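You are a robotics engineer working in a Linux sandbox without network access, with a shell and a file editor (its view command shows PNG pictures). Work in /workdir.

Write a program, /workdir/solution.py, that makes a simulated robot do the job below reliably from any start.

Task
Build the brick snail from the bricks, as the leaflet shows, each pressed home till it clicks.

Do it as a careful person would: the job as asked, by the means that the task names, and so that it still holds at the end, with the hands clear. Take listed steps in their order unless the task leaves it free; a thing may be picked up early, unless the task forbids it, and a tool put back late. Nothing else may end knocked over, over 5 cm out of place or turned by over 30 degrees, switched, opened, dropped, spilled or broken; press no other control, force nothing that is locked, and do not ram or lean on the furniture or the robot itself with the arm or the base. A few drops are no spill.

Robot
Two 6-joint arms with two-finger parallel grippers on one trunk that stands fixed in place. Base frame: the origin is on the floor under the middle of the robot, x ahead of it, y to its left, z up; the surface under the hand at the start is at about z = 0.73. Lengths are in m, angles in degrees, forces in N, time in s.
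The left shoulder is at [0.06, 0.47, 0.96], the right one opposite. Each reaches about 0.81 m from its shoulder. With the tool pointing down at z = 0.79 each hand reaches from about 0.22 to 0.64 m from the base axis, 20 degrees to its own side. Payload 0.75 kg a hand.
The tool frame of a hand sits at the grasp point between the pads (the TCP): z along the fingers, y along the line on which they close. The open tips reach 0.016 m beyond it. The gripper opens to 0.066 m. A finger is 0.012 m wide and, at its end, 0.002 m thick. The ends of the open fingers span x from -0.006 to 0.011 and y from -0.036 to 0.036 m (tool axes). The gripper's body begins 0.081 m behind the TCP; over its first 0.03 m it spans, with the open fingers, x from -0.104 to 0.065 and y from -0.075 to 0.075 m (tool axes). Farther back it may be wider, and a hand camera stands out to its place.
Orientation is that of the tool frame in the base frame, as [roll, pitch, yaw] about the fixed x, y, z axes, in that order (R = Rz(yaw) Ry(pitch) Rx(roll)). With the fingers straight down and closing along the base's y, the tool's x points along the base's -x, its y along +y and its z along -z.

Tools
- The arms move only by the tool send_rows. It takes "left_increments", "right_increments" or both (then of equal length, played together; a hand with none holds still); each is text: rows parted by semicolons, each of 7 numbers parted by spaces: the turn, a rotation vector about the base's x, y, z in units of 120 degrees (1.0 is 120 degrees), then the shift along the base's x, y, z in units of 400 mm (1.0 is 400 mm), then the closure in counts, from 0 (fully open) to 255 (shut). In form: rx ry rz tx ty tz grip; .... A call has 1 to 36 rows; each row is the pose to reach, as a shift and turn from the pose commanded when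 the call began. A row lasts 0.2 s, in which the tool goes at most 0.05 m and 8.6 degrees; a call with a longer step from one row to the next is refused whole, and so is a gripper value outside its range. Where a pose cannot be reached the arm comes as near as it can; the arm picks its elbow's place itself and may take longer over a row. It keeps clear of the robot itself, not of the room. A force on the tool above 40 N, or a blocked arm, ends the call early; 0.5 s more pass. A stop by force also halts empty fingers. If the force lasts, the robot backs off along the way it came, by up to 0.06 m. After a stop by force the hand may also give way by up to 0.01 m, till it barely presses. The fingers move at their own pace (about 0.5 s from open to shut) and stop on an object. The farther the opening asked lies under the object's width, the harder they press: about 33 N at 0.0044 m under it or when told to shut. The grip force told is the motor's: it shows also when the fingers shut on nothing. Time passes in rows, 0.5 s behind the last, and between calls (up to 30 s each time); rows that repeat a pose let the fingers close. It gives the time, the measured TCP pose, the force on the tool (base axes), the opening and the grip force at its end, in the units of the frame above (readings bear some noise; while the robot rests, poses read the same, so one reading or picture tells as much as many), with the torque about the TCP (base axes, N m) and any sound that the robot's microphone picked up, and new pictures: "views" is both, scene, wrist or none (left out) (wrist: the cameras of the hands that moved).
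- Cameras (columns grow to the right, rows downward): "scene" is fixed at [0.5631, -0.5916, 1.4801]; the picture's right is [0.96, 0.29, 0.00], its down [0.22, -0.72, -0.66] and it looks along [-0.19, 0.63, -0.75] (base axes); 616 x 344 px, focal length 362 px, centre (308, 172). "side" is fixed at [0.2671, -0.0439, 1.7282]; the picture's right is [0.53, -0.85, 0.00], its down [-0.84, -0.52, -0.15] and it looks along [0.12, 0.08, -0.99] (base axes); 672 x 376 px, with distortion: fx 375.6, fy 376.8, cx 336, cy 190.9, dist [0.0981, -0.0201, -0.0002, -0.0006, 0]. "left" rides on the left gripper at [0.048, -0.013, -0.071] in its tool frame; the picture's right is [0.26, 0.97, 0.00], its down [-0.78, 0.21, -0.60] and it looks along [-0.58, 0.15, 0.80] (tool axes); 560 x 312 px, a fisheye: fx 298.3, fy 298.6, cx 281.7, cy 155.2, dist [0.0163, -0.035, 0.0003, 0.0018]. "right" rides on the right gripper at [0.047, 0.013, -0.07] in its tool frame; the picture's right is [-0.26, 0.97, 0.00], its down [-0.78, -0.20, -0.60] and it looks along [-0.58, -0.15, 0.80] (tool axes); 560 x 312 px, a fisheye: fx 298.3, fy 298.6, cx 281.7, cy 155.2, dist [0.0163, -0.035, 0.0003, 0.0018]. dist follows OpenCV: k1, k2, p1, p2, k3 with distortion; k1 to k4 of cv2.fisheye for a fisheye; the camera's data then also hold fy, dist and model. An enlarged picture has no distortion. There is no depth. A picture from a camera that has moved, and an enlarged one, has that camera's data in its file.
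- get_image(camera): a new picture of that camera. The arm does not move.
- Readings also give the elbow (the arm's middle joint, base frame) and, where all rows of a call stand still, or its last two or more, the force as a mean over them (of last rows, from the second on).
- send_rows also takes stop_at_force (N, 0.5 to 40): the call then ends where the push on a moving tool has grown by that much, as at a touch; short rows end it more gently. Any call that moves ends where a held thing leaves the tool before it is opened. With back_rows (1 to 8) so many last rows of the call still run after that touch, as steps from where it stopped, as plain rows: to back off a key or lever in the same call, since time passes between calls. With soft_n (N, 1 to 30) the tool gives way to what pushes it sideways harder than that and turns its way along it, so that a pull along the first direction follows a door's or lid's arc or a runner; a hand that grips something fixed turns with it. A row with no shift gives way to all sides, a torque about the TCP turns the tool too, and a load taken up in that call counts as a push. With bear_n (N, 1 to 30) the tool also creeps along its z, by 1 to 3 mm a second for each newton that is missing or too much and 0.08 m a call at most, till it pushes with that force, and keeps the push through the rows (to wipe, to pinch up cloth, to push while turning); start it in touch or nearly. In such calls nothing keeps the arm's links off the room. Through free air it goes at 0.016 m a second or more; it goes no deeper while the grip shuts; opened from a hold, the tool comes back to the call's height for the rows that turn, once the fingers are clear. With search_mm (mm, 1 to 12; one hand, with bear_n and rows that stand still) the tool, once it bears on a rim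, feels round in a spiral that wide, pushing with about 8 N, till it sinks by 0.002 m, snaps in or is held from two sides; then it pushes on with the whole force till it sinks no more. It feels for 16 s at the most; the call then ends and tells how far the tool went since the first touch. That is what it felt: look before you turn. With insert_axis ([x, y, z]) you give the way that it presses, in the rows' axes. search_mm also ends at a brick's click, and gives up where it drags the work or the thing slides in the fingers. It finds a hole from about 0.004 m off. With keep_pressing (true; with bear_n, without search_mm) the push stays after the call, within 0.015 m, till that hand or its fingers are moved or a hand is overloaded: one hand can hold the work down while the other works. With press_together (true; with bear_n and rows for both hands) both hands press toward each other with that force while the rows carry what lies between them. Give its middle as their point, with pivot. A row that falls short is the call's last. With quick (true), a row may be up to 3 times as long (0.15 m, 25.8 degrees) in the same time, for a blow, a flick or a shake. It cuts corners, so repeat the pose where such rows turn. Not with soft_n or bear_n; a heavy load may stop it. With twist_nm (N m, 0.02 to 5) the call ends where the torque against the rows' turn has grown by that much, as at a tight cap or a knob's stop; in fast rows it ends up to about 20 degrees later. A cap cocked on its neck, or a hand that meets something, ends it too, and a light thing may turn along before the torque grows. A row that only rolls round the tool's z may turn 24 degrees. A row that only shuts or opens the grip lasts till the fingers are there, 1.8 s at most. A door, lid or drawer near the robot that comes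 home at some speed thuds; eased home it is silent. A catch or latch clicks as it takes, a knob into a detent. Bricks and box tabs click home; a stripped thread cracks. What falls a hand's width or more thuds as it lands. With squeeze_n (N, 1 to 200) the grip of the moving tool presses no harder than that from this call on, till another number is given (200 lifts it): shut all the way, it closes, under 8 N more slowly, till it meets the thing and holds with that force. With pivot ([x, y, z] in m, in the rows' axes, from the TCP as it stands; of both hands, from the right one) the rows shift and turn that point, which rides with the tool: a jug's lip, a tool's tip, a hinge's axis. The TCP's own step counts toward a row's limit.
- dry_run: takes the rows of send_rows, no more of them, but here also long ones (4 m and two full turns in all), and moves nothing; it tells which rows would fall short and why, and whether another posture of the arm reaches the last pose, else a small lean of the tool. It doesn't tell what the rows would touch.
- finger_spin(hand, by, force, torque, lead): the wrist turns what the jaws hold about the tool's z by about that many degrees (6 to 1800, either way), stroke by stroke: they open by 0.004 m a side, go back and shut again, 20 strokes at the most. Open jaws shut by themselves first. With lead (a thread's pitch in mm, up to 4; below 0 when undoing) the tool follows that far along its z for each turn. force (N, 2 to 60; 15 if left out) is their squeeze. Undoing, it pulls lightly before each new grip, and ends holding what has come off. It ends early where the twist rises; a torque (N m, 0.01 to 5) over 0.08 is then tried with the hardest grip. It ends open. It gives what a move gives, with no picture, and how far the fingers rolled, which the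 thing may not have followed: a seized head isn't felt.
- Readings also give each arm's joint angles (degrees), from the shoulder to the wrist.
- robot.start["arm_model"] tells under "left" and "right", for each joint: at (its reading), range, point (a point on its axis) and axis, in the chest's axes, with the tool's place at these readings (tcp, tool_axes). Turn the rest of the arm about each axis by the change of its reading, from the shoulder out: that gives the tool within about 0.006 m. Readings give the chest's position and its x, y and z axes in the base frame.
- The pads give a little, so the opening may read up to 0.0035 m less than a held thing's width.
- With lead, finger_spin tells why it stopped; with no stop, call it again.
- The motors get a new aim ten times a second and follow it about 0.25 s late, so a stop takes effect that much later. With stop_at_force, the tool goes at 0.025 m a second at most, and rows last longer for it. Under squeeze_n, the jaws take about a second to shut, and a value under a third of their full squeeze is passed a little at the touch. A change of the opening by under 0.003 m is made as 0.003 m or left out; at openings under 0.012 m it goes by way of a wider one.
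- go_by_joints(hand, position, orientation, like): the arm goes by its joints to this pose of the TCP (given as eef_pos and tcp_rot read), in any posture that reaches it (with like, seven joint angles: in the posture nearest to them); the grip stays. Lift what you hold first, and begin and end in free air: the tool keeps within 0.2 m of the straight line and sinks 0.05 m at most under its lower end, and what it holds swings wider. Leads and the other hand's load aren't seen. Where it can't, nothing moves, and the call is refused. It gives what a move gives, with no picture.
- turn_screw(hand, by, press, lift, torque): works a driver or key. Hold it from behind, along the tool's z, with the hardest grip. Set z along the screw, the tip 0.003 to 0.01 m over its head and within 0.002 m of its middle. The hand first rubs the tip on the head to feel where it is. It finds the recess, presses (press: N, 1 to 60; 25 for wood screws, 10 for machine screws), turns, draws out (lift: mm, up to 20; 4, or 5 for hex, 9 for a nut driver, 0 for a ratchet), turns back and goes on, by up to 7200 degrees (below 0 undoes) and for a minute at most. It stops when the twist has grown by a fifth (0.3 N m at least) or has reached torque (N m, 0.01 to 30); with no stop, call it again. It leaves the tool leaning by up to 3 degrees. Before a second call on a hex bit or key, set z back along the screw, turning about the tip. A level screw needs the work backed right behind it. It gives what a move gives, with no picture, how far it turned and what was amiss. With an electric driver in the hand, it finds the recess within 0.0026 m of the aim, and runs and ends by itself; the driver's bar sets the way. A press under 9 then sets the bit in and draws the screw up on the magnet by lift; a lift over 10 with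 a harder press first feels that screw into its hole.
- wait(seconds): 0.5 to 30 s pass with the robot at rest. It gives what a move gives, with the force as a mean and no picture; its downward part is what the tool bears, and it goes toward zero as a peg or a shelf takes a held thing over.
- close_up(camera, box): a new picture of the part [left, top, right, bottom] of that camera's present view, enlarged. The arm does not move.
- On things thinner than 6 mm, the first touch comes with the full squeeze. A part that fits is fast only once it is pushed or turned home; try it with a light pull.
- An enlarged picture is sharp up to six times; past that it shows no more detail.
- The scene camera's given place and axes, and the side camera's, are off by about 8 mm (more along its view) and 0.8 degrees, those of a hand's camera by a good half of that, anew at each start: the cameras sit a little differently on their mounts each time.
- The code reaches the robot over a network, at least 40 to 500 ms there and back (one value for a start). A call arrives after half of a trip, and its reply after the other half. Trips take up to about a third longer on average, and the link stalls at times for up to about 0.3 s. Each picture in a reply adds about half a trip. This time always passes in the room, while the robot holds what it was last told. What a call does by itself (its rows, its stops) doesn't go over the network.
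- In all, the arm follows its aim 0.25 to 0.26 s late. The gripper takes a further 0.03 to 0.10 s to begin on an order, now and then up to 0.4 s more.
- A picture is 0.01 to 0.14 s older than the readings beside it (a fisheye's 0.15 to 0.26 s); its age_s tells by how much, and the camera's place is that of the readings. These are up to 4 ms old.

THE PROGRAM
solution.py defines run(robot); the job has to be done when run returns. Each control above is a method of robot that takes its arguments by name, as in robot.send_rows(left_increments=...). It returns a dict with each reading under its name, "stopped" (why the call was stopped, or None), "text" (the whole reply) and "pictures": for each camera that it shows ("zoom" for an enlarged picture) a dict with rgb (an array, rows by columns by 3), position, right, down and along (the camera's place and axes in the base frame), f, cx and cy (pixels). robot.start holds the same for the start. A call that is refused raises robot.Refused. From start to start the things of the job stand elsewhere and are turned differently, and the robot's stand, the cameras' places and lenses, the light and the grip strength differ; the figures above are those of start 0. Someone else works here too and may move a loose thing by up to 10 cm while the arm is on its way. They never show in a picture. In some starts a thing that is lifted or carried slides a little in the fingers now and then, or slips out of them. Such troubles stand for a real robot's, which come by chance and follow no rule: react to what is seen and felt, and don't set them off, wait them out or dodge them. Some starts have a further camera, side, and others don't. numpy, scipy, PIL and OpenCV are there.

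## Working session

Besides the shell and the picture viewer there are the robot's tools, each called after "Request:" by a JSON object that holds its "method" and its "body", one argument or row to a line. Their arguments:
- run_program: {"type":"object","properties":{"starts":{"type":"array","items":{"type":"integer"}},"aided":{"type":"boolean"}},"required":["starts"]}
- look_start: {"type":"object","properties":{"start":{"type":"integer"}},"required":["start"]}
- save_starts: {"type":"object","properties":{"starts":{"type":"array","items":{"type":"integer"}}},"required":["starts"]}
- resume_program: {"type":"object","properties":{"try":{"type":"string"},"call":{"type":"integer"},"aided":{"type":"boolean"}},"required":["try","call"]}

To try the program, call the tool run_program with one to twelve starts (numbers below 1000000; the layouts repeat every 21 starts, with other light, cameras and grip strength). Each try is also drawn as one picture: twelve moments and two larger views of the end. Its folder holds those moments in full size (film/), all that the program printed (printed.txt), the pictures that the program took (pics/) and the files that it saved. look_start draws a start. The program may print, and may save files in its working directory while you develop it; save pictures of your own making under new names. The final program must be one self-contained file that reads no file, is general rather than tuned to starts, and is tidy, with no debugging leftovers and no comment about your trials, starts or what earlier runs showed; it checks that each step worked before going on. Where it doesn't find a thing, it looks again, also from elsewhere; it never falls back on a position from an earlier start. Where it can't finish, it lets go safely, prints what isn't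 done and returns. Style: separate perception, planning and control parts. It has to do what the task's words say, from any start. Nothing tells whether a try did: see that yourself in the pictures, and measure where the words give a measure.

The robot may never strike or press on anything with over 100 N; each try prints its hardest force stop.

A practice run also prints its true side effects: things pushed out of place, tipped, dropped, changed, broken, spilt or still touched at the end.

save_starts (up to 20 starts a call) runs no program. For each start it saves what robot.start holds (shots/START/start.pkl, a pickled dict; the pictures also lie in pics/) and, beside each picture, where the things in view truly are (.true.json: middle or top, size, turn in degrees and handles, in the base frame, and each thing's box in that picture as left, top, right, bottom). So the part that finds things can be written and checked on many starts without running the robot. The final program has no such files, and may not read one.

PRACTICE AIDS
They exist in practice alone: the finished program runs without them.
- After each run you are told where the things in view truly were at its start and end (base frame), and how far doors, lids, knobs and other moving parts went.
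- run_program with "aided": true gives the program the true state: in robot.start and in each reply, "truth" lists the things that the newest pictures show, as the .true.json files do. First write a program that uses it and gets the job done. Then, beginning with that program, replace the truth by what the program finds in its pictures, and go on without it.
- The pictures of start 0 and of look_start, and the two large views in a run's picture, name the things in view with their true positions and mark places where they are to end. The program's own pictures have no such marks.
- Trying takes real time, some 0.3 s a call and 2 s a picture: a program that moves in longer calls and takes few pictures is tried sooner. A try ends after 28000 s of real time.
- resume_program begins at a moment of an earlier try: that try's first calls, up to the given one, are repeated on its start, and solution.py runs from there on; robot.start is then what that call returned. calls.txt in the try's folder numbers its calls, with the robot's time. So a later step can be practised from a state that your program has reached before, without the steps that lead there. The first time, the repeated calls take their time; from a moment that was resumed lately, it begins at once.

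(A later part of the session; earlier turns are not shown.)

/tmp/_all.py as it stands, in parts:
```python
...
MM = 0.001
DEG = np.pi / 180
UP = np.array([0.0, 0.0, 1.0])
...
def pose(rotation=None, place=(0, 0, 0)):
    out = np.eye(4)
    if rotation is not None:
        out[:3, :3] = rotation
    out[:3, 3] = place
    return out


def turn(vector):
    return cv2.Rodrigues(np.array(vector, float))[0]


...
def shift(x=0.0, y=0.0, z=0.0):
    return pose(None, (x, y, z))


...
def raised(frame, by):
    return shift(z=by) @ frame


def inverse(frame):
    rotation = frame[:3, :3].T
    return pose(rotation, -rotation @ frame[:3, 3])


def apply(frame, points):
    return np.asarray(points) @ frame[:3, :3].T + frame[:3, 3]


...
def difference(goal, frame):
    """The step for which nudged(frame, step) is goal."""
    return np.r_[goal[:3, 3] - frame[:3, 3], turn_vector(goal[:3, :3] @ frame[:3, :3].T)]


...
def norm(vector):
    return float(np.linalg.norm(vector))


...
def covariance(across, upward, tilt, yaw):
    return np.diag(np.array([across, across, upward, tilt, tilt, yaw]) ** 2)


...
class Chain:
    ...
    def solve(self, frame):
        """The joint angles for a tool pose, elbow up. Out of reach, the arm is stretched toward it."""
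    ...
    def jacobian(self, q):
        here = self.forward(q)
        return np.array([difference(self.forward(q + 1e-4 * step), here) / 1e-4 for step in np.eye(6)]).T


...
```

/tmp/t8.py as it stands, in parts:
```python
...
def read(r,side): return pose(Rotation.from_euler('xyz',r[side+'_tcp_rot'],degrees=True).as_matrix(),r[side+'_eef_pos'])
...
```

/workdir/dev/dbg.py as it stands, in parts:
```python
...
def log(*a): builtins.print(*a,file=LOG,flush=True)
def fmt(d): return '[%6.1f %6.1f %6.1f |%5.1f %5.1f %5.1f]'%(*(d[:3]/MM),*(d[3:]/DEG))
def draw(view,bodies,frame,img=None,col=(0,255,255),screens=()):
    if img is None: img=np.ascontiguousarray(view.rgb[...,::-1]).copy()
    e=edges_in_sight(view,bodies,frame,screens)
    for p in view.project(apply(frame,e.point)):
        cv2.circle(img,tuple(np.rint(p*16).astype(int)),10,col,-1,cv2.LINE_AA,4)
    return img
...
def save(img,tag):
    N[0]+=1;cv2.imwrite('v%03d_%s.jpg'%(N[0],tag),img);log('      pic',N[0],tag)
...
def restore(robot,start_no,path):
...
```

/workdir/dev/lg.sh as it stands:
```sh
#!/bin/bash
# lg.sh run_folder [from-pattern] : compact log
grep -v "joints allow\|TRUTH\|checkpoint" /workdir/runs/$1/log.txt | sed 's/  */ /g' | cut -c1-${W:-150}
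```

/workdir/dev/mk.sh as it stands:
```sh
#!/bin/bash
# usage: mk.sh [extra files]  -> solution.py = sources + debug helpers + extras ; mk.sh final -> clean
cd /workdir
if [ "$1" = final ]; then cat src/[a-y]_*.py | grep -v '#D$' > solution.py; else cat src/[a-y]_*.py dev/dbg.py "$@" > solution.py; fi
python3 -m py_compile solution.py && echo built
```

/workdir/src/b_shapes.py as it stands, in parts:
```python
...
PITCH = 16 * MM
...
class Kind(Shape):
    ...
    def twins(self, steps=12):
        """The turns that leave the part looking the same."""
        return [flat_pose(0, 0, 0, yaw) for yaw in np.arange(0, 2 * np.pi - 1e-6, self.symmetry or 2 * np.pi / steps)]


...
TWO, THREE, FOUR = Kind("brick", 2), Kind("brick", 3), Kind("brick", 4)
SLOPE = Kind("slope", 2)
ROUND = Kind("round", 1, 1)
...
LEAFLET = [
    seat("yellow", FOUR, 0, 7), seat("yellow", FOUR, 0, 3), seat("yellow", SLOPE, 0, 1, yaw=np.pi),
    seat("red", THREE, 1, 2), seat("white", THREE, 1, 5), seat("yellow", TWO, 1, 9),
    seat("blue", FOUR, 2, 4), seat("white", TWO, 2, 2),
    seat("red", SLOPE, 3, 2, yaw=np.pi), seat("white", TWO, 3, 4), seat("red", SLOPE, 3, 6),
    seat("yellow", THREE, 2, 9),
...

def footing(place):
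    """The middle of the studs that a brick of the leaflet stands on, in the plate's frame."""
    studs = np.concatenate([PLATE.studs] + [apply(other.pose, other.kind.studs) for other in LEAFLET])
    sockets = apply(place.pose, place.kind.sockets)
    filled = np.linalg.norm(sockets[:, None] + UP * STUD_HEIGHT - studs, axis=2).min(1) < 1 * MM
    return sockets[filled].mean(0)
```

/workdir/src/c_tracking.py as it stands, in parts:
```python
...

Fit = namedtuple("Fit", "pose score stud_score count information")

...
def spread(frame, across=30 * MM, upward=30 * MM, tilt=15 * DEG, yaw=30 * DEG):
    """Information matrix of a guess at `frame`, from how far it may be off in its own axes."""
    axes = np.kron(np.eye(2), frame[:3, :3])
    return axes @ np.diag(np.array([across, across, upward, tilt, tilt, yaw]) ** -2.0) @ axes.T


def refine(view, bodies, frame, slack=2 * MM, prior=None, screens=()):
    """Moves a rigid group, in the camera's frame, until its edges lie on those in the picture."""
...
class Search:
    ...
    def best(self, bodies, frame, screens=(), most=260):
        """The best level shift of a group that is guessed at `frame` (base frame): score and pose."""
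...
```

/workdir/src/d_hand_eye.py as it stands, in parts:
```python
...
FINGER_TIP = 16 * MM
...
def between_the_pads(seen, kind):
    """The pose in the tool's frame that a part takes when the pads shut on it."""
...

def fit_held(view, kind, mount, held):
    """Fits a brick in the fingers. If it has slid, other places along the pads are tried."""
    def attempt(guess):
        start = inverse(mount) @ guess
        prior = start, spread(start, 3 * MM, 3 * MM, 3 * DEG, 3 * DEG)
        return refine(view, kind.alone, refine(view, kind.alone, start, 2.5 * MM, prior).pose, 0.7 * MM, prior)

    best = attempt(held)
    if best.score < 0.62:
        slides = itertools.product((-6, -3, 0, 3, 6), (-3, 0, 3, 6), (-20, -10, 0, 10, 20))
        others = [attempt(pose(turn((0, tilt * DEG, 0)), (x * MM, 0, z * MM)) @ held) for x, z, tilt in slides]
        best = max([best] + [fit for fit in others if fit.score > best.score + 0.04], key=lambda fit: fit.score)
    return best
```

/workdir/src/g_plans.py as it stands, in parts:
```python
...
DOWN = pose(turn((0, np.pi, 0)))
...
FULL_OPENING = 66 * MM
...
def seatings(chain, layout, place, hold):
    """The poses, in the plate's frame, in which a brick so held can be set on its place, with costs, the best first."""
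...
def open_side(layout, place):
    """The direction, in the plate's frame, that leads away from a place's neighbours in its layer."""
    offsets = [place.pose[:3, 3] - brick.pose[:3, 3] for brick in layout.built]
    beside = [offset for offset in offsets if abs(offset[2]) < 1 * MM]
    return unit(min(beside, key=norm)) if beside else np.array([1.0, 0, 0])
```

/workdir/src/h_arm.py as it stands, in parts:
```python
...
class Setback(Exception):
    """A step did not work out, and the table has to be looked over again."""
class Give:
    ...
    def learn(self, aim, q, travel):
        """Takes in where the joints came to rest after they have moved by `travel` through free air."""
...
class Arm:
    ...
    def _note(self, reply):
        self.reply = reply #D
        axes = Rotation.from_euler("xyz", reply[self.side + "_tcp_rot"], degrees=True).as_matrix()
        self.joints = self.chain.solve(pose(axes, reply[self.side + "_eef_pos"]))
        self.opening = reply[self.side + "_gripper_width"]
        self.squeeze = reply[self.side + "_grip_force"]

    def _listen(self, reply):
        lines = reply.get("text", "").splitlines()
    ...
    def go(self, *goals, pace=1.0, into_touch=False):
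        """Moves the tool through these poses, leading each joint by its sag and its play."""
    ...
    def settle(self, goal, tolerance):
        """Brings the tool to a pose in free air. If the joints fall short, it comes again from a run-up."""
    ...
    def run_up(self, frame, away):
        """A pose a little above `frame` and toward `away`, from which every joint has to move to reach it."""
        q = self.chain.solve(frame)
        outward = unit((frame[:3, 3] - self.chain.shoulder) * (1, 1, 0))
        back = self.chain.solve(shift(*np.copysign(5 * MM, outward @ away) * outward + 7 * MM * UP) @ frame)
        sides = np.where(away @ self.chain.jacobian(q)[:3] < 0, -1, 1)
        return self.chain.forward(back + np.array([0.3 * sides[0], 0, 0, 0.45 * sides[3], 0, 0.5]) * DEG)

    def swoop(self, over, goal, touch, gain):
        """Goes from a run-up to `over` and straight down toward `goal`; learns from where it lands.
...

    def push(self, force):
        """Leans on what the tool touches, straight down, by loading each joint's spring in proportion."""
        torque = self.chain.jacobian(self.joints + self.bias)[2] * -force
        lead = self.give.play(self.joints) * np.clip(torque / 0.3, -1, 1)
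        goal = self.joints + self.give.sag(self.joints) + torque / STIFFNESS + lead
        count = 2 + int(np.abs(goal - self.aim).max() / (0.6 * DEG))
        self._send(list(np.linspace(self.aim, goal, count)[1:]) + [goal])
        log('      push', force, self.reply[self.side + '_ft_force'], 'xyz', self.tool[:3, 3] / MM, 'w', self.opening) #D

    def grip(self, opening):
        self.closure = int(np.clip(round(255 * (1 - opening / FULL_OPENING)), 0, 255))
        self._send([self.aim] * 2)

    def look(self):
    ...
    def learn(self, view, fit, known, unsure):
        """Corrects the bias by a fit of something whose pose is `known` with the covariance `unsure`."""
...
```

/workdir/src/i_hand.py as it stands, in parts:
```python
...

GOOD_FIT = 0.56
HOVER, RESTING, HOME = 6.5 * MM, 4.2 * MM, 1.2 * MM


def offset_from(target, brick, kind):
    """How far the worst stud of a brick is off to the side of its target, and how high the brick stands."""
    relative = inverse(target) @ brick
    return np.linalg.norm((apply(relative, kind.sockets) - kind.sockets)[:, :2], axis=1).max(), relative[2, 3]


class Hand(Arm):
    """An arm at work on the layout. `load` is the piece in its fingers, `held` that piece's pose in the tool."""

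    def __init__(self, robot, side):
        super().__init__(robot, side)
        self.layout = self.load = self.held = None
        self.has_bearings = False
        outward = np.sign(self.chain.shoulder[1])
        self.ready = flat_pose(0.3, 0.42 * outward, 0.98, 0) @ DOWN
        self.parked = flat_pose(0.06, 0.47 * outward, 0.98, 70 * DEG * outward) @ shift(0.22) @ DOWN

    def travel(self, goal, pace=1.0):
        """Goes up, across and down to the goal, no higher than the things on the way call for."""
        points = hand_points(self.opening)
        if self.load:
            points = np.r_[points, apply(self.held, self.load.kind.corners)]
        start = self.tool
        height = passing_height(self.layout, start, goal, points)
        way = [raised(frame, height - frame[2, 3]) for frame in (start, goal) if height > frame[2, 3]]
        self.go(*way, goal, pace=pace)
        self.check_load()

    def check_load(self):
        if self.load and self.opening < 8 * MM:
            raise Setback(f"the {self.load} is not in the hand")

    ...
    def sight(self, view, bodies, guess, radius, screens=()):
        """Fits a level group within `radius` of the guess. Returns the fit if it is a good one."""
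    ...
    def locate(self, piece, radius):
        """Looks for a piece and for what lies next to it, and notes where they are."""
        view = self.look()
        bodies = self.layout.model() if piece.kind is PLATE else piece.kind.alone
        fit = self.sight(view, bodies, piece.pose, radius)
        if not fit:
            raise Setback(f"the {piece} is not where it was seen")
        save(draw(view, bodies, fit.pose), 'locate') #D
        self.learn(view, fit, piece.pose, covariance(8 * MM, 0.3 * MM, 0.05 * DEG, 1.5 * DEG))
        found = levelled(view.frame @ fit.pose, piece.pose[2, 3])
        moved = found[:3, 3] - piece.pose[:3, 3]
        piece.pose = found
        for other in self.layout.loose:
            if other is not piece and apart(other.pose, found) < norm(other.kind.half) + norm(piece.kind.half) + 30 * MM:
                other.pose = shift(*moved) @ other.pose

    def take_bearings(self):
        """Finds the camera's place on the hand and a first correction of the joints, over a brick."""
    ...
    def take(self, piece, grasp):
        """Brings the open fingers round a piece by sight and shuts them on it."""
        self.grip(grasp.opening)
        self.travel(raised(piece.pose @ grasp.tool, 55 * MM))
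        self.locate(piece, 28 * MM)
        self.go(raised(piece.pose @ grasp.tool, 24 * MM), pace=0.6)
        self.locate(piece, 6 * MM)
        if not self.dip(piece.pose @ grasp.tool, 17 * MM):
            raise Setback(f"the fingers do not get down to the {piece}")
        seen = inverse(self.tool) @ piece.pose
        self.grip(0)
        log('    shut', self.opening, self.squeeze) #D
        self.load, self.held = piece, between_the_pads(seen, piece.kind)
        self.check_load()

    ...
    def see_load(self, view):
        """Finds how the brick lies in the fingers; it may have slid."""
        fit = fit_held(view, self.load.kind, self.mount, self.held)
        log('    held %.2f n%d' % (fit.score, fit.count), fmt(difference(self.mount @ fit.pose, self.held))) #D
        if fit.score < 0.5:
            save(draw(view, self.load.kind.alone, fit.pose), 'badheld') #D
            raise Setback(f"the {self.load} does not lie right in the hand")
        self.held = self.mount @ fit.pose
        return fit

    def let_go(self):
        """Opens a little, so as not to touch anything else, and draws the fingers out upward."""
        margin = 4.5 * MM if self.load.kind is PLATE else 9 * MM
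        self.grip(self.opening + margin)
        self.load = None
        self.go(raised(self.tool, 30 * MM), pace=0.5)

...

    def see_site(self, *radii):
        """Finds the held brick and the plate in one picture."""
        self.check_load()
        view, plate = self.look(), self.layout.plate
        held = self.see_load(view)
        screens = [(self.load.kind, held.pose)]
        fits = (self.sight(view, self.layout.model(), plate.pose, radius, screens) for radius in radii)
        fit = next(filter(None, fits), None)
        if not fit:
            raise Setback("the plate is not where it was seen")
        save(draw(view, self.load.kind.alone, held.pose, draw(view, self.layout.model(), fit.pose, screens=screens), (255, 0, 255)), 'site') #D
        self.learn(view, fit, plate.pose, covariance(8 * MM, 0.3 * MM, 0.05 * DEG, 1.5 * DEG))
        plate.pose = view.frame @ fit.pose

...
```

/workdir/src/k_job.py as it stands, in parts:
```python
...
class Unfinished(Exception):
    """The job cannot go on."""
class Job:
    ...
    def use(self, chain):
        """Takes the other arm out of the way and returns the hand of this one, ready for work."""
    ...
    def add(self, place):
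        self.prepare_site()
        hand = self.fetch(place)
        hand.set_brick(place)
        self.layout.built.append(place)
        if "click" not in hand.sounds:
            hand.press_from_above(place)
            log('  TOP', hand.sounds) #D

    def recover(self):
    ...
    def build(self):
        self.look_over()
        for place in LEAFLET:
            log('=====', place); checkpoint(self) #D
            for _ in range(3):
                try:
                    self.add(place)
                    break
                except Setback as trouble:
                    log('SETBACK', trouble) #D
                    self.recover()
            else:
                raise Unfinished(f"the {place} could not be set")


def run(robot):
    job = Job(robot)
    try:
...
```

```bash
cd /workdir; python3 - <<'E'
def sub(f,a,b):
    s=open(f).read();assert s.count(a)==1,(f,a,s.count(a));open(f,'w').write(s.replace(a,b))
f='src/h_arm.py'
sub(f,'''    def push(self, force):
        """Leans on what the tool touches, straight down, by loading each joint's spring in proportion."""
        torque = self.chain.jacobian(self.joints + self.bias)[2] * -force
''','''    def push(self, force, way=-UP):
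        """Leans on what the tool touches, by loading each joint's spring in proportion."""
        torque = force * way @ self.chain.jacobian(self.joints + self.bias)[:3]
''')
f='src/i_hand.py'
s=open(f).read()
a=s.index('    def see_site(')
s=s[:a]+'''    def see_site(self, *radii, stuck_at=None):
        """Finds the held brick and the plate in one picture. Returns whether the plate hangs on the brick."""
        self.check_load()
        view, plate, model = self.look(), self.layout.plate, self.layout.model()
        held = self.see_load(view)
        screens = [(self.load.kind, held.pose)]
        if stuck_at is not None and hangs_on(view, model, held.pose, stuck_at, screens):
            return True
        fits = (self.sight(view, model, plate.pose, radius, screens) for radius in radii)
        fit = next(filter(None, fits), None)
        if not fit:
            raise Setback("the plate is not where it was seen")
        save(draw(view, self.load.kind.alone, held.pose, draw(view, model, fit.pose, screens=screens), (255, 0, 255)), 'site') #D
        self.learn(view, fit, plate.pose, covariance(8 * MM, 0.3 * MM, 0.05 * DEG, 1.5 * DEG))
        plate.pose = view.frame @ fit.pose
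        return False

    def offset(self, target):
        log('    REL', fmt(difference(inverse(self.layout.plate.pose) @ self.tool @ self.held, target))) #D
        return offset_from(self.layout.plate.pose @ target, self.tool @ self.held, self.load.kind)

    def find_studs(self, place, target):
        """Sets the held brick down again and again, until it sinks onto its studs."""
        layout = self.layout
        away = layout.plate.pose[:3, :3] @ open_side(layout, place)

        def tool_at(height):
            return layout.plate.pose @ raised(target, height) @ inverse(self.held)

        self.travel(raised(self.run_up(tool_at(HOVER), away), 27 * MM))
        self.see_site(28 * MM)
        touched = None
        for attempt in range(40):
            self.go(*[] if touched is None else [raised(touched, 7 * MM)], self.run_up(tool_at(HOVER), away), pace=0.4)
            if self.see_site(6 * MM, 28 * MM, stuck_at=None if touched is None else target):
                log('  HANGS') #D
                self.go(touched, pace=0.3, into_touch=True)
                return
            self.swoop(tool_at(HOVER), tool_at(2.2 * MM), tool_at(RESTING), max(0.6 - 0.1 * attempt, 0.35))
            sideways, height = self.offset(target)
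            if self.sounds or ((sideways < 1.3 * MM or height < 3 * MM) and self.sinks(target)):
                log('  SET', place, 'attempts', attempt + 1, self.sounds) #D
                return
            touched = self.tool
        raise Setback(f"the {self.load} does not find its studs")

    def sinks(self, target):
        """Leans on the brick where it has landed. Returns whether its studs have caught it."""
        for force in (2, 3.5) if self.load.kind is ROUND else (14,):
            self.push(force)
            if self.sounds:
                return True
            self.see_site(6 * MM, 28 * MM)
            sideways, height = self.offset(target)
            if sideways + height < 3.5 * MM:
                return True
        self.push(0)
        return False

    def press(self, place, most):
        """Presses harder step by step until something is heard.

        A round brick stands on the overhang, which bears little: there the push leans toward the neck.
        """
        forces, way = np.linspace(most * 0.7, most, 3), -UP
        if place.kind is ROUND:
            forces, way = np.arange(3, 16, 1.2), self.layout.plate.pose[:3, :3] @ (-0.25, 0, -1)
        for force in forces:
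            if not self.sounds:
                self.push(force, way)
        self.push(0)

    def set_brick(self, place):
        """Sets the held brick on its studs, presses it and lets go."""
        targets = seatings(self.chain, self.layout, place, inverse(self.held))
        if not targets:
            raise Setback(f"the {self.load} cannot be set as it is held")
        self.sounds = ""
        self.find_studs(place, targets[0][1])
        self.press(place, min(1.1 * self.squeeze, 30))
        self.let_go()

    def press_from_above(self, place):
        """Presses on a brick's studs with the finger ends."""
        kind, plate = place.kind, self.layout.plate
        self.grip(0 if kind is ROUND else PITCH - 2 * MM)
        studs = apply(place.pose, kind.studs.mean(0))
        spot = studs if kind is SLOPE else np.r_[footing(place)[:2], studs[2]]
        holds = [shift(*spot) @ twin @ shift(z=FINGER_TIP) @ DOWN for twin in (ROUND if kind is ROUND else FOUR).twins()]
        hold = min(holds, key=lambda hold: norm(self.chain.solve(plate.pose @ hold) - self.joints))
        self.travel(raised(plate.pose @ hold, 30 * MM))
        self.locate(plate, 12 * MM)
        self.settle(raised(plate.pose @ hold, 9 * MM), 1.8 * MM)
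        self.sounds = ""
        self.go(raised(plate.pose @ hold, -1 * MM), pace=0.2, into_touch=True)
        self.press(place, 32)
        self.go(raised(self.tool, 30 * MM), pace=0.5)

    def inspect(self, places):
        """How far each of these bricks stands off its place; one that is not seen there is far off."""
        self.grip(FULL_OPENING)
        view, model = self.locate(self.layout.plate, 12 * MM), self.layout.model()
        seen = self.sight(view, model, self.layout.plate.pose, 4 * MM).pose
        return [misfit(view, model, seen, place) for place in places]
'''
open(f,'w').write(s)
sub(f,'''                other.pose = shift(*moved) @ other.pose
''','''                other.pose = shift(*moved) @ other.pose
        return view
''')
sub(f,'''GOOD_FIT = 0.56
HOVER, RESTING, HOME = 6.5 * MM, 4.2 * MM, 1.2 * MM


def offset_from(target, brick, kind):
    """How far the worst stud of a brick is off to the side of its target, and how high the brick stands."""
    relative = inverse(target) @ brick
    return np.linalg.norm((apply(relative, kind.sockets) - kind.sockets)[:, :2], axis=1).max(), relative[2, 3]
''','''HOVER, RESTING, HOME = 6.5 * MM, 4.2 * MM, 1.2 * MM
''')
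f='src/d_hand_eye.py'
open(f,'a').write('''

def offset_from(target, brick, kind):
    """How far the worst stud of a brick is off to the side of its target, and how high the brick stands."""
    relative = inverse(target) @ brick
    return np.linalg.norm((apply(relative, kind.sockets) - kind.sockets)[:, :2], axis=1).max(), relative[2, 3]


def hangs_on(view, model, brick, target, screens):
    """Whether the plate has come up with a brick that was lifted off `target`; poses in the camera's frame."""
    tilts = [(0, 0, 0), (4, 0, 0), (-4, 0, 0), (0, 4, 0), (0, -4, 0)]
    guesses = [brick @ pose(turn(np.array(tilt) * DEG), -3 * MM * UP) @ inverse(target) for tilt in tilts]
    fit = max((refine(view, model, guess, 3 * MM, screens=screens) for guess in guesses), key=lambda fit: fit.score)
    log('    hang? %.2f' % fit.score, fmt(difference(inverse(fit.pose) @ brick, target))) #D
    return fit.score > 0.5 and norm(difference(brick, fit.pose @ target)[:3]) < 6 * MM


def misfit(view, model, plate, place):
    """How far a built brick stands above its place, with the plate at this pose in the camera's frame."""
    screens = [(kind, plate @ at) for kind, at in model if at is not place.pose]
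    fits = []
    for rise in np.arange(0, 4.6, 1.5) * MM:
        guess = plate @ raised(place.pose, rise)
        prior = guess, spread(guess, 0.4 * MM, 2 * MM, 1.5 * DEG, 0.5 * DEG)
        fits.append(refine(view, place.kind.alone, guess, 0.8 * MM, prior, screens))
    fit = max(fits, key=lambda fit: fit.score)
    log('    misfit', place, '%.2f n%d' % (fit.score, fit.count), fmt(difference(inverse(plate) @ fit.pose, place.pose))) #D
    return apply(inverse(plate @ place.pose) @ fit.pose, place.kind.sockets)[:, 2].max() if fit.score > 0.5 else np.inf
''')
sub('src/c_tracking.py','''Fit = namedtuple(''','''GOOD_FIT = 0.56

Fit = namedtuple(''')
f='src/k_job.py'
sub(f,'''        if "click" not in hand.sounds:
            hand.press_from_above(place)
            log('  TOP', hand.sounds) #D
''','''        self.make_fast(hand, place)

    def make_fast(self, hand, place):
        """Presses from above until the brick has clicked, and again on the head if that has come loose."""
        clicked = False
        for _ in range(4):
            clicked = clicked or "click" in hand.sounds
            if "pop" in hand.sounds:
                hand.press_from_above(HEAD)
                log('  MEND', hand.sounds) #D
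            rise, = hand.inspect([place])
            if clicked and rise < HOME:
                return
            hand.press_from_above(place)
            log('  TOP', hand.sounds) #D
''')
sub('src/b_shapes.py','''

def footing(''','''HEAD = LEAFLET[11]


def footing(''')
E
cat > dev/e_r3.py <<'E'
def tr(robot): 
    T=robot.get_image(camera='side')['truth'];log('   TRUE',[(t['name'][:18],t['centre'],t.get('tilt')) for t in T if t['centre'][2]>.76 and 'stick' not in t['name'] and ('yellow' in t['name'] or 'black' in t['name'])])
def run(robot):
    job=restore(robot,13,'/workdir/runs/022_start13/ck_0741.4.pkl');layout=job.layout
    for place in LEAFLET[12:]:
        job.add(place);tr(robot)
    log(job.use(job.builder).inspect(LEAFLET))
E
dev/mk.sh dev/aid.py dev/e_r3.py
```

```text
built
```

Request:
{"method": "resume_program", "body": {
  "try": "022_start13",
  "call": 485,
  "aided": true
}}

```text
start 13: the program crashed; ended at 909 s after 118 calls; force stops 0; side effects: snail is still touched; picture: runs/024_start13/film.png
truly, at the start (base frame, m): green base plate middle [0.399, -0.145, 0.735], turned -93.0 degrees; yellow two-by-two sloped brick middle [0.264, -0.388, 0.742], turned -143.0 degrees; yellow two-by-four brick middle [0.274, -0.081, 0.742], turned 0.0 degrees; yellow two-by-four brick middle [0.539, -0.142, 0.742], turned 9.0 degrees; red two-by-three brick middle [0.56, 0.038, 0.742], turned 8.0 degrees; white two-by-three brick middle [0.281, -0.311, 0.742], turned 68.0 degrees; yellow two-by-two brick middle [0.403, 0.11, 0.742], turned 152.0 degrees; white two-by-two brick middle [0.291, 0.021, 0.742], turned -76.0 degrees; blue two-by-four brick middle [0.468, -0.311, 0.742], turned 155.0 degrees; red two-by-two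 sloped brick middle [0.307, -0.21, 0.742], turned -134.0 degrees; white two-by-two brick middle [0.324, -0.434, 0.742], turned -74.0 degrees; red two-by-two sloped brick middle [0.38, 0.247, 0.742], turned -12.0 degrees; yellow two-by-three brick middle [0.432, 0.005, 0.742], turned 28.0 degrees; black round brick middle [0.55, 0.13, 0.742], turned 123.0 degrees; black round brick middle [0.307, 0.11, 0.742], turned 18.0 degrees; sticker middle [0.431, 0.325, 0.805], turned -90.0 degrees
truly, at the end (base frame, m): green base plate middle [0.381, -0.162, 0.735], turned -95.0 degrees; yellow two-by-two sloped brick middle [0.386, -0.098, 0.748], turned 85.0 degrees; yellow two-by-four brick middle [0.377, -0.21, 0.748], turned 85.0 degrees; yellow two-by-four brick middle [0.382, -0.146, 0.748], turned 85.0 degrees; red two-by-three brick middle [0.384, -0.122, 0.767], turned 85.0 degrees; white two-by-three brick middle [0.38, -0.17, 0.767], turned 85.0 degrees; yellow two-by-two brick middle [0.376, -0.226, 0.767], turned 175.0 degrees; white two-by-two brick middle [0.382, -0.146, 0.806], turned -95.0 degrees; blue two-by-four brick middle [0.381, -0.162, 0.786], turned -95.0 degrees; red two-by-two sloped brick middle [0.385, -0.115, 0.806], turned 85.0 degrees; white two-by-two brick middle [0.385, -0.114, 0.786], turned -5.0 degrees; red two-by-two sloped brick middle [0.38, -0.178, 0.806], turned -94.0 degrees; yellow two-by-three brick middle [0.375, -0.234, 0.787], turned 85.0 degrees; black round brick middle [0.366, -0.25, 0.806], turned 49.0 degrees; black round brick middle [0.382, -0.251, 0.809], turned -52.0 degrees; sticker middle [0.431, 0.325, 0.805], turned -90.0 degrees
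Traceback (most recent call last):
  File "solution.py", line 1622, in run
    job.add(place);tr(robot)
    ~~~~~~~^^^^^^^
  File "solution.py", line 1496, in add
    hand.set_brick(place)
    ~~~~~~~~~~~~~~^^^^^^^
  File "solution.py", line 1384, in set_brick
    self.find_studs(place, targets[0][1])
    ~~~~~~~~~~~~~~~^^^^^^^^^^^^^^^^^^^^^^
  File "solution.py", line 1346, in find_studs
    if self.sounds or ((sideways < 1.3 * MM or height < 3 * MM) and self.sinks(target)):
                                                                    ~~~~~~~~~~^^^^^^^^
  File "solution.py", line 1358, in sinks
    self.see_site(6 * MM, 28 * MM)
    ~~~~~~~~~~~~~^^^^^^^^^^^^^^^^^
  File "solution.py", line 1310, in see_site
    held = self.see_load(view)
  File "solution.py", line 1265, in see_load
    raise Setback(f"the {self.load} does not lie right in the hand")
<run_path>.Setback: the black round does not lie right in the hand
```

```bash
cd /workdir; W=230 dev/lg.sh 024_start13 | grep -v " pic \| sight \| go \| held " 
```

```text
RELAY black round [0.55 0.13] left 0.23 0.0316 lean [-0.168 -0.045]
 shut 0.0143 32.8
 to [ 0.35 -0.015]
PICK black round [ 0.35 -0.018] 0.09 0.0316
 shut 0.0144 32.9
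 REL [ -1.8 3.0 3.5 | 0.2 0.6 0.1]
 hang? 0.68 [ 6.7 -3.0 13.3 | 0.1 -0.4 -0.3]
 REL [ -1.1 1.2 3.6 | -0.0 0.1 0.0]
 hang? 0.68 [ 5.9 -2.9 13.5 | 0.3 -0.3 -0.2]
 REL [ 0.6 -0.4 3.3 | 0.1 -0.3 0.1]
 push 2 [1.5, 1.4, 6.0] xyz [ 370.827 -249.675 824.108] w 0.0144
 REL [ 0.2 -0.9 3.3 | -0.2 -0.3 0.2]
 push 3.5 [3.0, 2.7, 8.5] xyz [ 370.764 -249.644 824.073] w 0.0144
 REL [ 0.2 -0.8 3.2 | -0.1 -0.4 0.2]
 push 0 [0.5, -0.3, -0.4] xyz [ 370.56 -249.928 823.826] w 0.0144
 hang? 0.67 [ 5.9 -2.1 13.7 | 0.4 -0.4 -0.4]
 REL [ -0.7 -0.2 3.3 | 0.0 -0.1 -0.1]
 push 2 [1.4, 1.4, 4.7] xyz [ 370.78 -249.078 824.049] w 0.0144
 REL [ -0.6 -0.7 3.3 | -0.2 -0.3 0.0]
 push 3.5 [3.9, 1.4, 8.4] xyz [ 370.742 -249.259 823.974] w 0.0144
 REL [ -0.5 -0.8 3.3 | -0.1 -0.3 0.0]
 push 0 [1.0, 1.1, -1.1] xyz [ 370.082 -250.056 824.073] w 0.0144
 hang? 0.65 [ 6.2 -1.2 13.7 | 0.4 -0.3 -0.8]
 REL [ 0.8 -0.4 3.4 | -0.1 -0.0 -0.2]
 push 2 [1.2, 0.9, 2.5] xyz [ 370.153 -251.851 822.944] w 0.0144
 REL [ 0.4 0.3 2.2 | -0.2 -0.1 0.3]
 SET black round attempts 5 
 push 3.0 [3.1, 0.1, 5.8] xyz [ 369.127 -251.247 822.341] w 0.0144
 push 4.2 [3.0, -0.2, 6.3] xyz [ 367.623 -251.411 821.265] w 0.0144
 SOUND heard: click
 push 5.4 [2.4, 0.7, 5.0] xyz [ 365.732 -250.988 819.775] w 0.0144
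 push 0 [-0.6, -0.3, -1.2] xyz [ 365.329 -250.87 819.882] w 0.0144
 misfit black round 0.70 n77 [ -0.2 -0.0 0.4 | 0.5 0.9 0.0]
 TRUE [('yellow two-by-two ', [0.377, -0.226, 0.767], 0), ('yellow two-by-thre', [0.376, -0.234, 0.787], 1), ('black round brick', [0.367, -0.25, 0.806], 1)]
RELAY black round [0.307 0.11 ] left 0.00 0.0316 lean [ 0. -0.]
 shut 0.0144 33.0
 to [0.335 0. ]
PICK black round [ 0.334 -0.002] 0.09 0.0316
 shut 0.0144 32.7
 REL [ 0.2 2.5 3.3 | 0.0 0.0 -0.2]
 hang? 0.17 [ -2.2 -0.4 4.7 | 4.7 -3.2 -0.2]
 REL [ -1.4 0.2 3.3 | 0.1 0.5 -0.0]
 hang? 0.18 [ 0.4 2.0 -1.9 | 1.5 -1.4 -0.4]
 REL [ 0.0 -0.2 2.9 | -0.2 -0.0 0.4]
 push 2 [1.6, 0.7, 2.8] xyz [ 380.344 -252.732 823.939] w 0.0144
```

```bash
cd /workdir; ls runs/024_start13/*.jpg | tail -4; dev/lg.sh 024_start13 | tail -22; cat dev/mont.py; python3 - <<'E'
import cv2,glob,numpy as np
f=sorted(glob.glob('/workdir/runs/024_start13/v*.jpg'))[-2:]
cv2.imwrite('/tmp/a.png',np.vstack([cv2.imread(x) for x in f]))
E
```

```text
runs/024_start13/v022_site.jpg
runs/024_start13/v023_site.jpg
runs/024_start13/v024_site.jpg
runs/024_start13/v025_badheld.jpg
 sight plate 12 rise 0 0.66 0.76 n1288 [ -0.6 -1.6 1.0 | 0.1 0.1 0.0]
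 pic 21 site
 go [ 0.8 0.1 0.3 | 0.1 0.1 0.3] t 894 w 0.0144 [1.2, 0.5, 2.2]
 held 0.54 n56 [ 0.1 0.0 -0.0 | -0.1 0.2 -0.0]
 sight plate 12 rise 0 0.64 0.76 n999 [ 0.0 -0.2 -0.2 | -0.0 0.0 -0.0]
 pic 22 site
 REL [ 0.2 2.5 3.3 | 0.0 0.0 -0.2]
 go [ -0.5 -0.2 -0.9 | -0.0 -0.1 -0.0] t 899 w 0.0144 [-0.9, -0.8, -3.1]
 held 0.56 n56 [ 0.0 0.0 0.0 | -0.0 0.1 -0.1]
 hang? 0.17 [ -2.2 -0.4 4.7 | 4.7 -3.2 -0.2]
 sight plate 12 rise 0 0.63 0.73 n975 [ -0.5 0.0 -0.1 | -0.0 -0.0 0.0]
 pic 23 site
 REL [ -1.4 0.2 3.3 | 0.1 0.5 -0.0]
 go [ 0.1 1.0 0.2 | 0.0 -0.1 0.4] t 904 w 0.0144 [-5.0, -3.0, 1.4]
 held 0.54 n55 [ 0.0 -0.0 -0.0 | 0.1 0.1 -0.0]
 hang? 0.18 [ 0.4 2.0 -1.9 | 1.5 -1.4 -0.4]
 sight plate 12 rise 0 0.63 0.73 n991 [ 0.5 0.3 0.2 | 0.1 -0.1 -0.2]
 pic 24 site
 REL [ 0.0 -0.2 2.9 | -0.2 -0.0 0.4]
 push 2 [1.6, 0.7, 2.8] xyz [ 380.344 -252.732 823.939] w 0.0144
 held 0.46 n56 [ -0.6 -0.3 0.5 | 0.5 -0.8 -0.0]
 pic 25 badheld
import sys,cv2,numpy as np
def mont(ims,cols,out,size=None):
    if size: ims=[cv2.resize(i,(size,int(size*i.shape[0]/i.shape[1])),interpolation=cv2.INTER_AREA) for i in ims]
    h=max(i.shape[0] for i in ims);w=max(i.shape[1] for i in ims)
    rows=(len(ims)+cols-1)//cols
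    o=np.zeros((rows*h,cols*w,3),np.uint8)
    for k,i in enumerate(ims): o[k//cols*h:k//cols*h+i.shape[0],k%cols*w:k%cols*w+i.shape[1]]=i
    cv2.imwrite(out,o)
if __name__=='__main__':
    mont([cv2.imread(f) for f in sys.argv[4:]],int(sys.argv[2]),sys.argv[1],int(sys.argv[3]))
```

View /tmp/a.png

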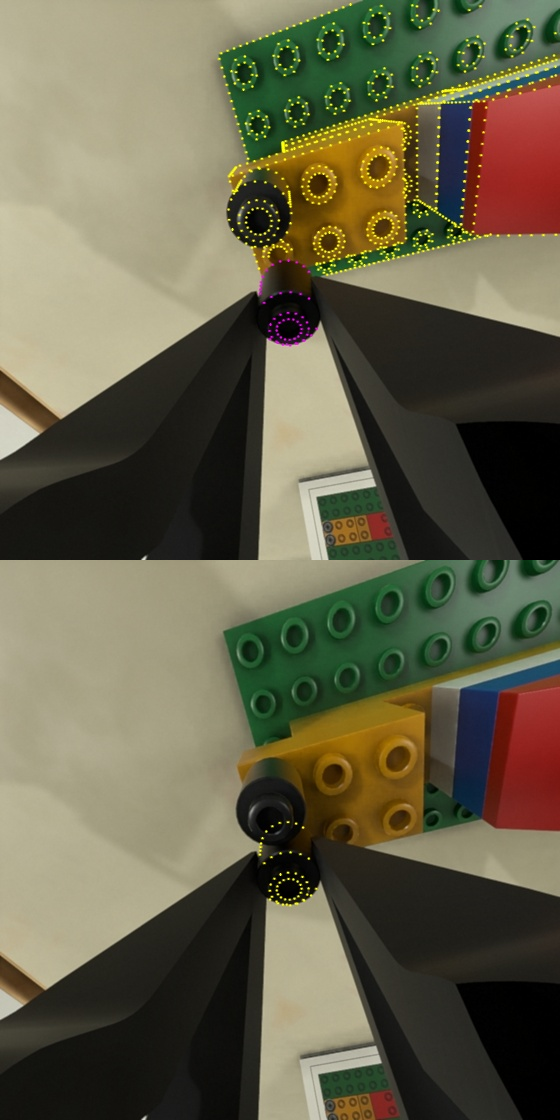

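```bash
cd /workdir; python3 - <<'E'
def sub(f,a,b):
    s=open(f).read();assert s.count(a)==1,(f,a,s.count(a));open(f,'w').write(s.replace(a,b))
f='src/i_hand.py'
sub(f,'''else (14,):''','''else (min(1.1 * self.squeeze, 30),):''')
sub(f,'''            self.see_site(6 * MM, 28 * MM)
            sideways, height = self.offset(target)
            if sideways + height''','''            self.see_site(6 * MM, 28 * MM, steady=self.load.kind is ROUND)
            sideways, height = self.offset(target)
            if sideways + height''')
sub(f,'''    def see_site(self, *radii, stuck_at=None):''','''    def see_site(self, *radii, stuck_at=None, steady=False):''')
sub(f,'''        held = self.see_load(view)
        screens = [(self.load.kind, held.pose)]
        if stuck_at is not None and hangs_on(view, model, held.pose, stuck_at, screens):''','''        if not steady:
            self.see_load(view)
        brick = inverse(self.mount) @ self.held
        screens = [(self.load.kind, brick)]
        if stuck_at is not None and hangs_on(view, model, brick, stuck_at, screens):''')
sub(f,"draw(view, self.load.kind.alone, held.pose, draw","draw(view, self.load.kind.alone, brick, draw")
sub(f,'''        fit = fit_held(view, self.load.kind, self.mount, self.held)
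''','''        fit = fit_held(view, self.load.kind, self.mount, self.held, self.held_score - 0.08)
''')
sub(f,'''        if fit.score < 0.5:
''','''        if fit.score < (0.36 if norm(difference(self.mount @ fit.pose, self.held)[:3]) < 1.5 * MM else 0.5):
''')
sub(f,'''        self.held = self.mount @ fit.pose
        return fit
''','''        self.held, self.held_score = self.mount @ fit.pose, fit.score
''')
sub(f,'''        self.load, self.held = piece, between_the_pads(seen, piece.kind)
''','''        self.load, self.held, self.held_score = piece, between_the_pads(seen, piece.kind), 0.66
''')
sub(f,'''        self.layout = self.load = self.held = None
''','''        self.layout = self.load = self.held = self.held_score = None
''')
sub(f,'''stuck_at=None if touched is None else target):''','''stuck_at=target if leaned else None):''')
sub(f,'''        touched = None
''','''        touched, leaned = None, False
''')
sub(f,'''            if self.sounds or ((sideways < 1.3 * MM or height < 3 * MM) and self.sinks(target)):
''','''            leaned = sideways < 1.3 * MM or height < 3 * MM
            if self.sounds or (leaned and self.sinks(target)):
''')
f='src/d_hand_eye.py'
sub(f,"def fit_held(view, kind, mount, held):","def fit_held(view, kind, mount, held, expected):")
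sub(f,"    if best.score < 0.62:","    if best.score < max(expected, 0.5):")
f='src/k_job.py'
sub(f,'''                raise Unfinished(f"the {place} could not be set")
''','''                raise Unfinished(f"the {place} could not be set")
        hand = self.use(self.builder)
        hand.press_from_above(HEAD)
        log('FINAL', hand.sounds, hand.inspect(LEAFLET)) #D
''')
E
cat > dev/e_r3.py <<'E'
def tr(robot): 
    T=robot.get_image(camera='side')['truth'];log('   TRUE',[(t['name'][:18],t['centre'],t.get('tilt')) for t in T if t['centre'][2]>.76 and 'stick' not in t['name'] and ('yellow' in t['name'] or 'black' in t['name'])])
def run(robot):
    job=restore(robot,13,'/workdir/runs/022_start13/ck_0741.4.pkl');layout=job.layout
    for place in LEAFLET[12:]:
        job.add(place);tr(robot)
    h=job.use(job.builder);log(h.inspect(LEAFLET));h.press_from_above(HEAD);log(h.inspect(LEAFLET));tr(robot)
E
dev/mk.sh dev/aid.py dev/e_r3.py
```

```text
built
```

Request:
{"method": "resume_program", "body": {
  "try": "022_start13",
  "call": 485,
  "aided": true
}}

```text
start 13: the program ran to its end; ended at 908 s after 123 calls; force stops 1, the hardest at 43 N; side effects: none; picture: runs/025_start13/film.png
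truly, at the start (base frame, m): green base plate middle [0.399, -0.145, 0.735], turned -93.0 degrees; yellow two-by-two sloped brick middle [0.264, -0.388, 0.742], turned -143.0 degrees; yellow two-by-four brick middle [0.274, -0.081, 0.742], turned 0.0 degrees; yellow two-by-four brick middle [0.539, -0.142, 0.742], turned 9.0 degrees; red two-by-three brick middle [0.56, 0.038, 0.742], turned 8.0 degrees; white two-by-three brick middle [0.281, -0.311, 0.742], turned 68.0 degrees; yellow two-by-two brick middle [0.403, 0.11, 0.742], turned 152.0 degrees; white two-by-two brick middle [0.291, 0.021, 0.742], turned -76.0 degrees; blue two-by-four brick middle [0.468, -0.311, 0.742], turned 155.0 degrees; red two-by-two sloped brick middle [0.307, -0.21, 0.742], turned -134.0 degrees; white two-by-two brick middle [0.324, -0.434, 0.742], turned -74.0 degrees; red two-by-two sloped brick middle [0.38, 0.247, 0.742], turned -12.0 degrees; yellow two-by-three brick middle [0.432, 0.005, 0.742], turned 28.0 degrees; black round brick middle [0.55, 0.13, 0.742], turned 123.0 degrees; black round brick middle [0.307, 0.11, 0.742], turned 18.0 degrees; sticker middle [0.431, 0.325, 0.805], turned -90.0 degrees
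truly, at the end (base frame, m): green base plate middle [0.384, -0.161, 0.735], turned -93.0 degrees; yellow two-by-two sloped brick middle [0.388, -0.097, 0.748], turned 87.0 degrees; yellow two-by-four brick middle [0.381, -0.209, 0.748], turned 87.0 degrees; yellow two-by-four brick middle [0.385, -0.145, 0.748], turned 87.0 degrees; red two-by-three brick middle [0.386, -0.121, 0.767], turned 87.0 degrees; white two-by-three brick middle [0.383, -0.169, 0.767], turned 87.0 degrees; yellow two-by-two brick middle [0.38, -0.225, 0.767], turned 177.0 degrees; white two-by-two brick middle [0.385, -0.145, 0.806], turned -93.0 degrees; blue two-by-four brick middle [0.384, -0.161, 0.786], turned -93.0 degrees; red two-by-two sloped brick middle [0.387, -0.113, 0.806], turned 87.0 degrees; white two-by-two brick middle [0.387, -0.113, 0.786], turned -3.0 degrees; red two-by-two sloped brick middle [0.383, -0.177, 0.806], turned -93.0 degrees; yellow two-by-three brick middle [0.38, -0.233, 0.786], turned 87.0 degrees; black round brick middle [0.371, -0.248, 0.806], turned 52.0 degrees; black round brick middle [0.387, -0.249, 0.806], turned -50.0 degrees; sticker middle [0.431, 0.325, 0.805], turned -90.0 degrees
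```

```bash
cd /workdir; W=200 dev/lg.sh 025_start13 | grep -v " pic \| sight \| go \| held " 
```

```text
RELAY black round [0.55 0.13] left 0.23 0.0316 lean [-0.168 -0.045]
 shut 0.0144 33.1
 to [ 0.35 -0.015]
PICK black round [ 0.351 -0.016] 0.09 0.0316
 shut 0.0143 32.7
 REL [ -1.9 2.1 3.7 | -0.1 0.4 0.1]
 REL [ -0.6 0.2 3.6 | -0.0 0.2 0.2]
 push 2 [2.9, 1.9, 5.6] xyz [ 372.968 -249.61 824.637] w 0.0143
 REL [ 0.1 0.2 2.1 | -0.1 0.2 0.4]
 SET black round attempts 2 
 push 3.0 [2.3, 0.4, 5.2] xyz [ 372.349 -249.155 823.786] w 0.0143
 push 4.2 [3.3, -0.6, 5.8] xyz [ 371.254 -248.936 822.501] w 0.0143
 SOUND heard: click
 push 5.4 [4.3, -0.9, 12.7] xyz [ 370.862 -248.936 821.398] w 0.0143
 push 0 [-0.3, -0.2, -2.3] xyz [ 370.862 -249.253 821.59 ] w 0.0143
 misfit black round 0.69 n66 [ -0.1 0.1 -0.1 | 0.5 0.9 0.0]
 TRUE [('yellow two-by-two ', [0.381, -0.225, 0.767], 0), ('yellow two-by-thre', [0.38, -0.233, 0.786], 0), ('black round brick', [0.371, -0.249, 0.806], 1)]
RELAY black round [0.307 0.11 ] left 0.00 0.0316 lean [ 0. -0.]
 shut 0.0144 33.0
 to [0.335 0. ]
PICK black round [ 0.334 -0.002] 0.09 0.0316
 shut 0.0144 33.1
 REL [ -1.6 0.8 3.0 | -0.3 0.2 -0.0]
 REL [ 0.1 0.6 2.0 | 0.1 0.2 -0.1]
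 push 2 [2.2, 0.8, 4.6] xyz [ 385.715 -250.975 822.769] w 0.0143
 REL [ 0.2 0.4 1.7 | 0.1 0.3 0.1]
 SET black round attempts 2 
 push 3.0 [0.6, -1.7, 5.8] xyz [ 384.78 -250.449 821.928] w 0.0143
 SOUND heard: click
 push 4.2 [2.3, -0.9, 6.3] xyz [ 384.686 -250.553 820.628] w 0.0143
 push 0 [1.5, 1.7, 0.2] xyz [ 384.885 -250.553 820.728] w 0.0143
 misfit black round 0.68 n64 [ -0.0 0.0 -0.1 | 0.9 0.6 0.0]
 TRUE [('yellow two-by-two ', [0.38, -0.225, 0.767], 0), ('yellow two-by-thre', [0.38, -0.233, 0.786], 0), ('black round brick', [0.371, -0.248, 0.806], 1), ('black round brick', [0.387, -0.249, 0.806
 misfit yellow 2x4 brick 0.67 n21 [ 0.2 -0.2 2.2 | 0.6 0.8 0.0]
 misfit yellow 2x4 brick 0.00 n0 [ 0.0 -0.0 -0.0 | 0.0 0.0 0.0]
 misfit yellow 2x2 slope 0.00 n0 [ 0.0 0.0 -0.0 | 0.0 -0.0 0.0]
 misfit red 2x3 brick 0.00 n0 [ 0.0 -0.0 -0.0 | 0.0 0.0 0.0]
 misfit white 2x3 brick 0.82 n22 [ 0.2 -0.0 0.9 | -0.1 0.4 0.1]
 misfit yellow 2x2 brick 0.00 n0 [ -0.0 -0.0 -0.0 | 0.0 0.0 0.0]
 misfit blue 2x4 brick 0.85 n39 [ -0.0 0.0 1.1 | 0.2 0.3 0.0]
 misfit white 2x2 brick 0.00 n0 [ 0.0 -0.0 -0.0 | 0.0 0.0 0.0]
 misfit red 2x2 slope 0.00 n0 [ 0.0 -0.0 -0.0 | 0.0 -0.0 0.0]
 misfit white 2x2 brick 0.00 n0 [ 0.0 -0.0 -0.0 | 0.0 0.0 0.0]
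 misfit red 2x2 slope 0.80 n46 [ -0.0 0.0 -0.3 | -0.5 -0.3 0.0]
 misfit yellow 2x3 brick 0.77 n190 [ -0.2 0.2 -0.3 | 0.2 0.3 0.1]
 misfit black round 0.81 n64 [ -0.2 0.0 0.5 | 0.8 0.7 0.0]
 misfit black round 0.68 n64 [ -0.1 -0.0 -0.1 | 0.8 0.7 0.0]
[np.float64(0.0026607498255983865), inf, inf, inf, np.float64(0.001046337489968219), inf, np.float64(0.0012873956069475374), inf, inf, inf, np.float64(-0.0001826421766701524), np.float64(-0.0002220830
 push 22.4 [5.6, 4.5, 29.0] xyz [ 376.476 -225.411 814.56 ] w 0.0136
 push 27.2 [6.4, 6.3, 37.1] xyz [ 376.501 -225.451 814.446] w 0.0136
 STOPPED stopped in row 2 (right hand): the force on the tool passed its limit at 43 N (the readings are from after the stop); the commanded pose is now the measured one
 push 32.0 [-0.4, -0.5, 4.8] xyz [ 376.527 -225.085 815.004] w 0.0141
 push 0 [1.5, 1.8, -3.2] xyz [ 377.352 -224.533 817.95 ] w 0.0141
 misfit yellow 2x4 brick 0.00 n0 [ -0.0 -0.0 0.0 | 0.0 0.0 0.0]
 misfit yellow 2x4 brick 0.00 n0 [ 0.0 -0.0 0.0 | 0.0 0.0 0.0]
 misfit yellow 2x2 slope 0.00 n0 [ 0.0 -0.0 0.0 | 0.0 0.0 0.0]
 misfit red 2x3 brick 0.00 n0 [ 0.0 0.0 0.0 | 0.0 0.0 0.0]
 misfit white 2x3 brick 0.00 n0 [ -0.0 -0.0 0.0 | 0.0 0.0 0.0]
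 misfit yellow 2x2 brick 0.00 n0 [ -0.0 -0.0 0.0 | 0.0 0.0 0.0]
 misfit blue 2x4 brick 0.77 n21 [ 0.1 0.1 1.9 | -0.0 0.7 0.1]
 misfit white 2x2 brick 0.00 n0 [ 0.0 -0.0 0.0 | 0.0 0.0 0.0]
 misfit red 2x2 slope 0.64 n102 [ -0.0 -0.0 0.3 | 0.0 0.8 0.0]
 misfit white 2x2 brick 0.78 n152 [ 0.1 -0.0 -0.1 | -0.0 -0.0 0.1]
 misfit red 2x2 slope 0.71 n137 [ -0.2 0.1 0.2 | -0.1 0.8 0.1]
 misfit yellow 2x3 brick 0.79 n178 [ 0.0 0.1 -0.0 | 0.0 -0.2 -0.0]
 misfit black round 0.81 n73 [ -0.2 -0.1 1.2 | 0.1 1.3 0.0]
 misfit black round 0.80 n62 [ 0.1 -0.2 1.3 | 0.4 0.6 0.0]
[inf, inf, inf, inf, inf, inf, np.float64(0.0021618608082168153), inf, np.float64(0.0004401267109597063), np.float64(-0.00013799885903954654), np.float64(0.0003659498877719729), np.float64(3.317680592
 TRUE [('yellow two-by-two ', [0.38, -0.225, 0.767], 0), ('yellow two-by-thre', [0.38, -0.233, 0.786], 0), ('black round brick', [0.371, -0.248, 0.806], 1), ('black round brick', [0.387, -0.249, 0.806
```

```bash
cd /workdir; python3 - <<'E'
def sub(f,a,b):
    s=open(f).read();assert s.count(a)==1,(f,a,s.count(a));open(f,'w').write(s.replace(a,b))
f='src/i_hand.py'
sub(f,"6.5 * MM, 4.2 * MM, 1.2 * MM","6.5 * MM, 4.2 * MM, 2.2 * MM")
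sub(f,'''            if not self.sounds:
                self.push(force, way)
''','''            if not self.sounds and self.force[2] < 33:
                self.push(force, way)
''')
sub(f,"def press_from_above(self, place):","def press_from_above(self, place, most=29):")
sub(f,"self.press(place, 32)","self.press(place, most)")
sub('src/h_arm.py','''        self.squeeze = reply[self.side + "_grip_force"]
''','''        self.squeeze = reply[self.side + "_grip_force"]
        self.force = reply[self.side + "_ft_force"]
''')
sub('src/k_job.py','''        hand.press_from_above(HEAD)
        log('FINAL', hand.sounds, hand.inspect(LEAFLET)) #D''','''        hand.press_from_above(HEAD, 18)
        log('FINAL', hand.sounds) #D''')
E
dev/mk.sh dev/aid.py
```

```text
built
```

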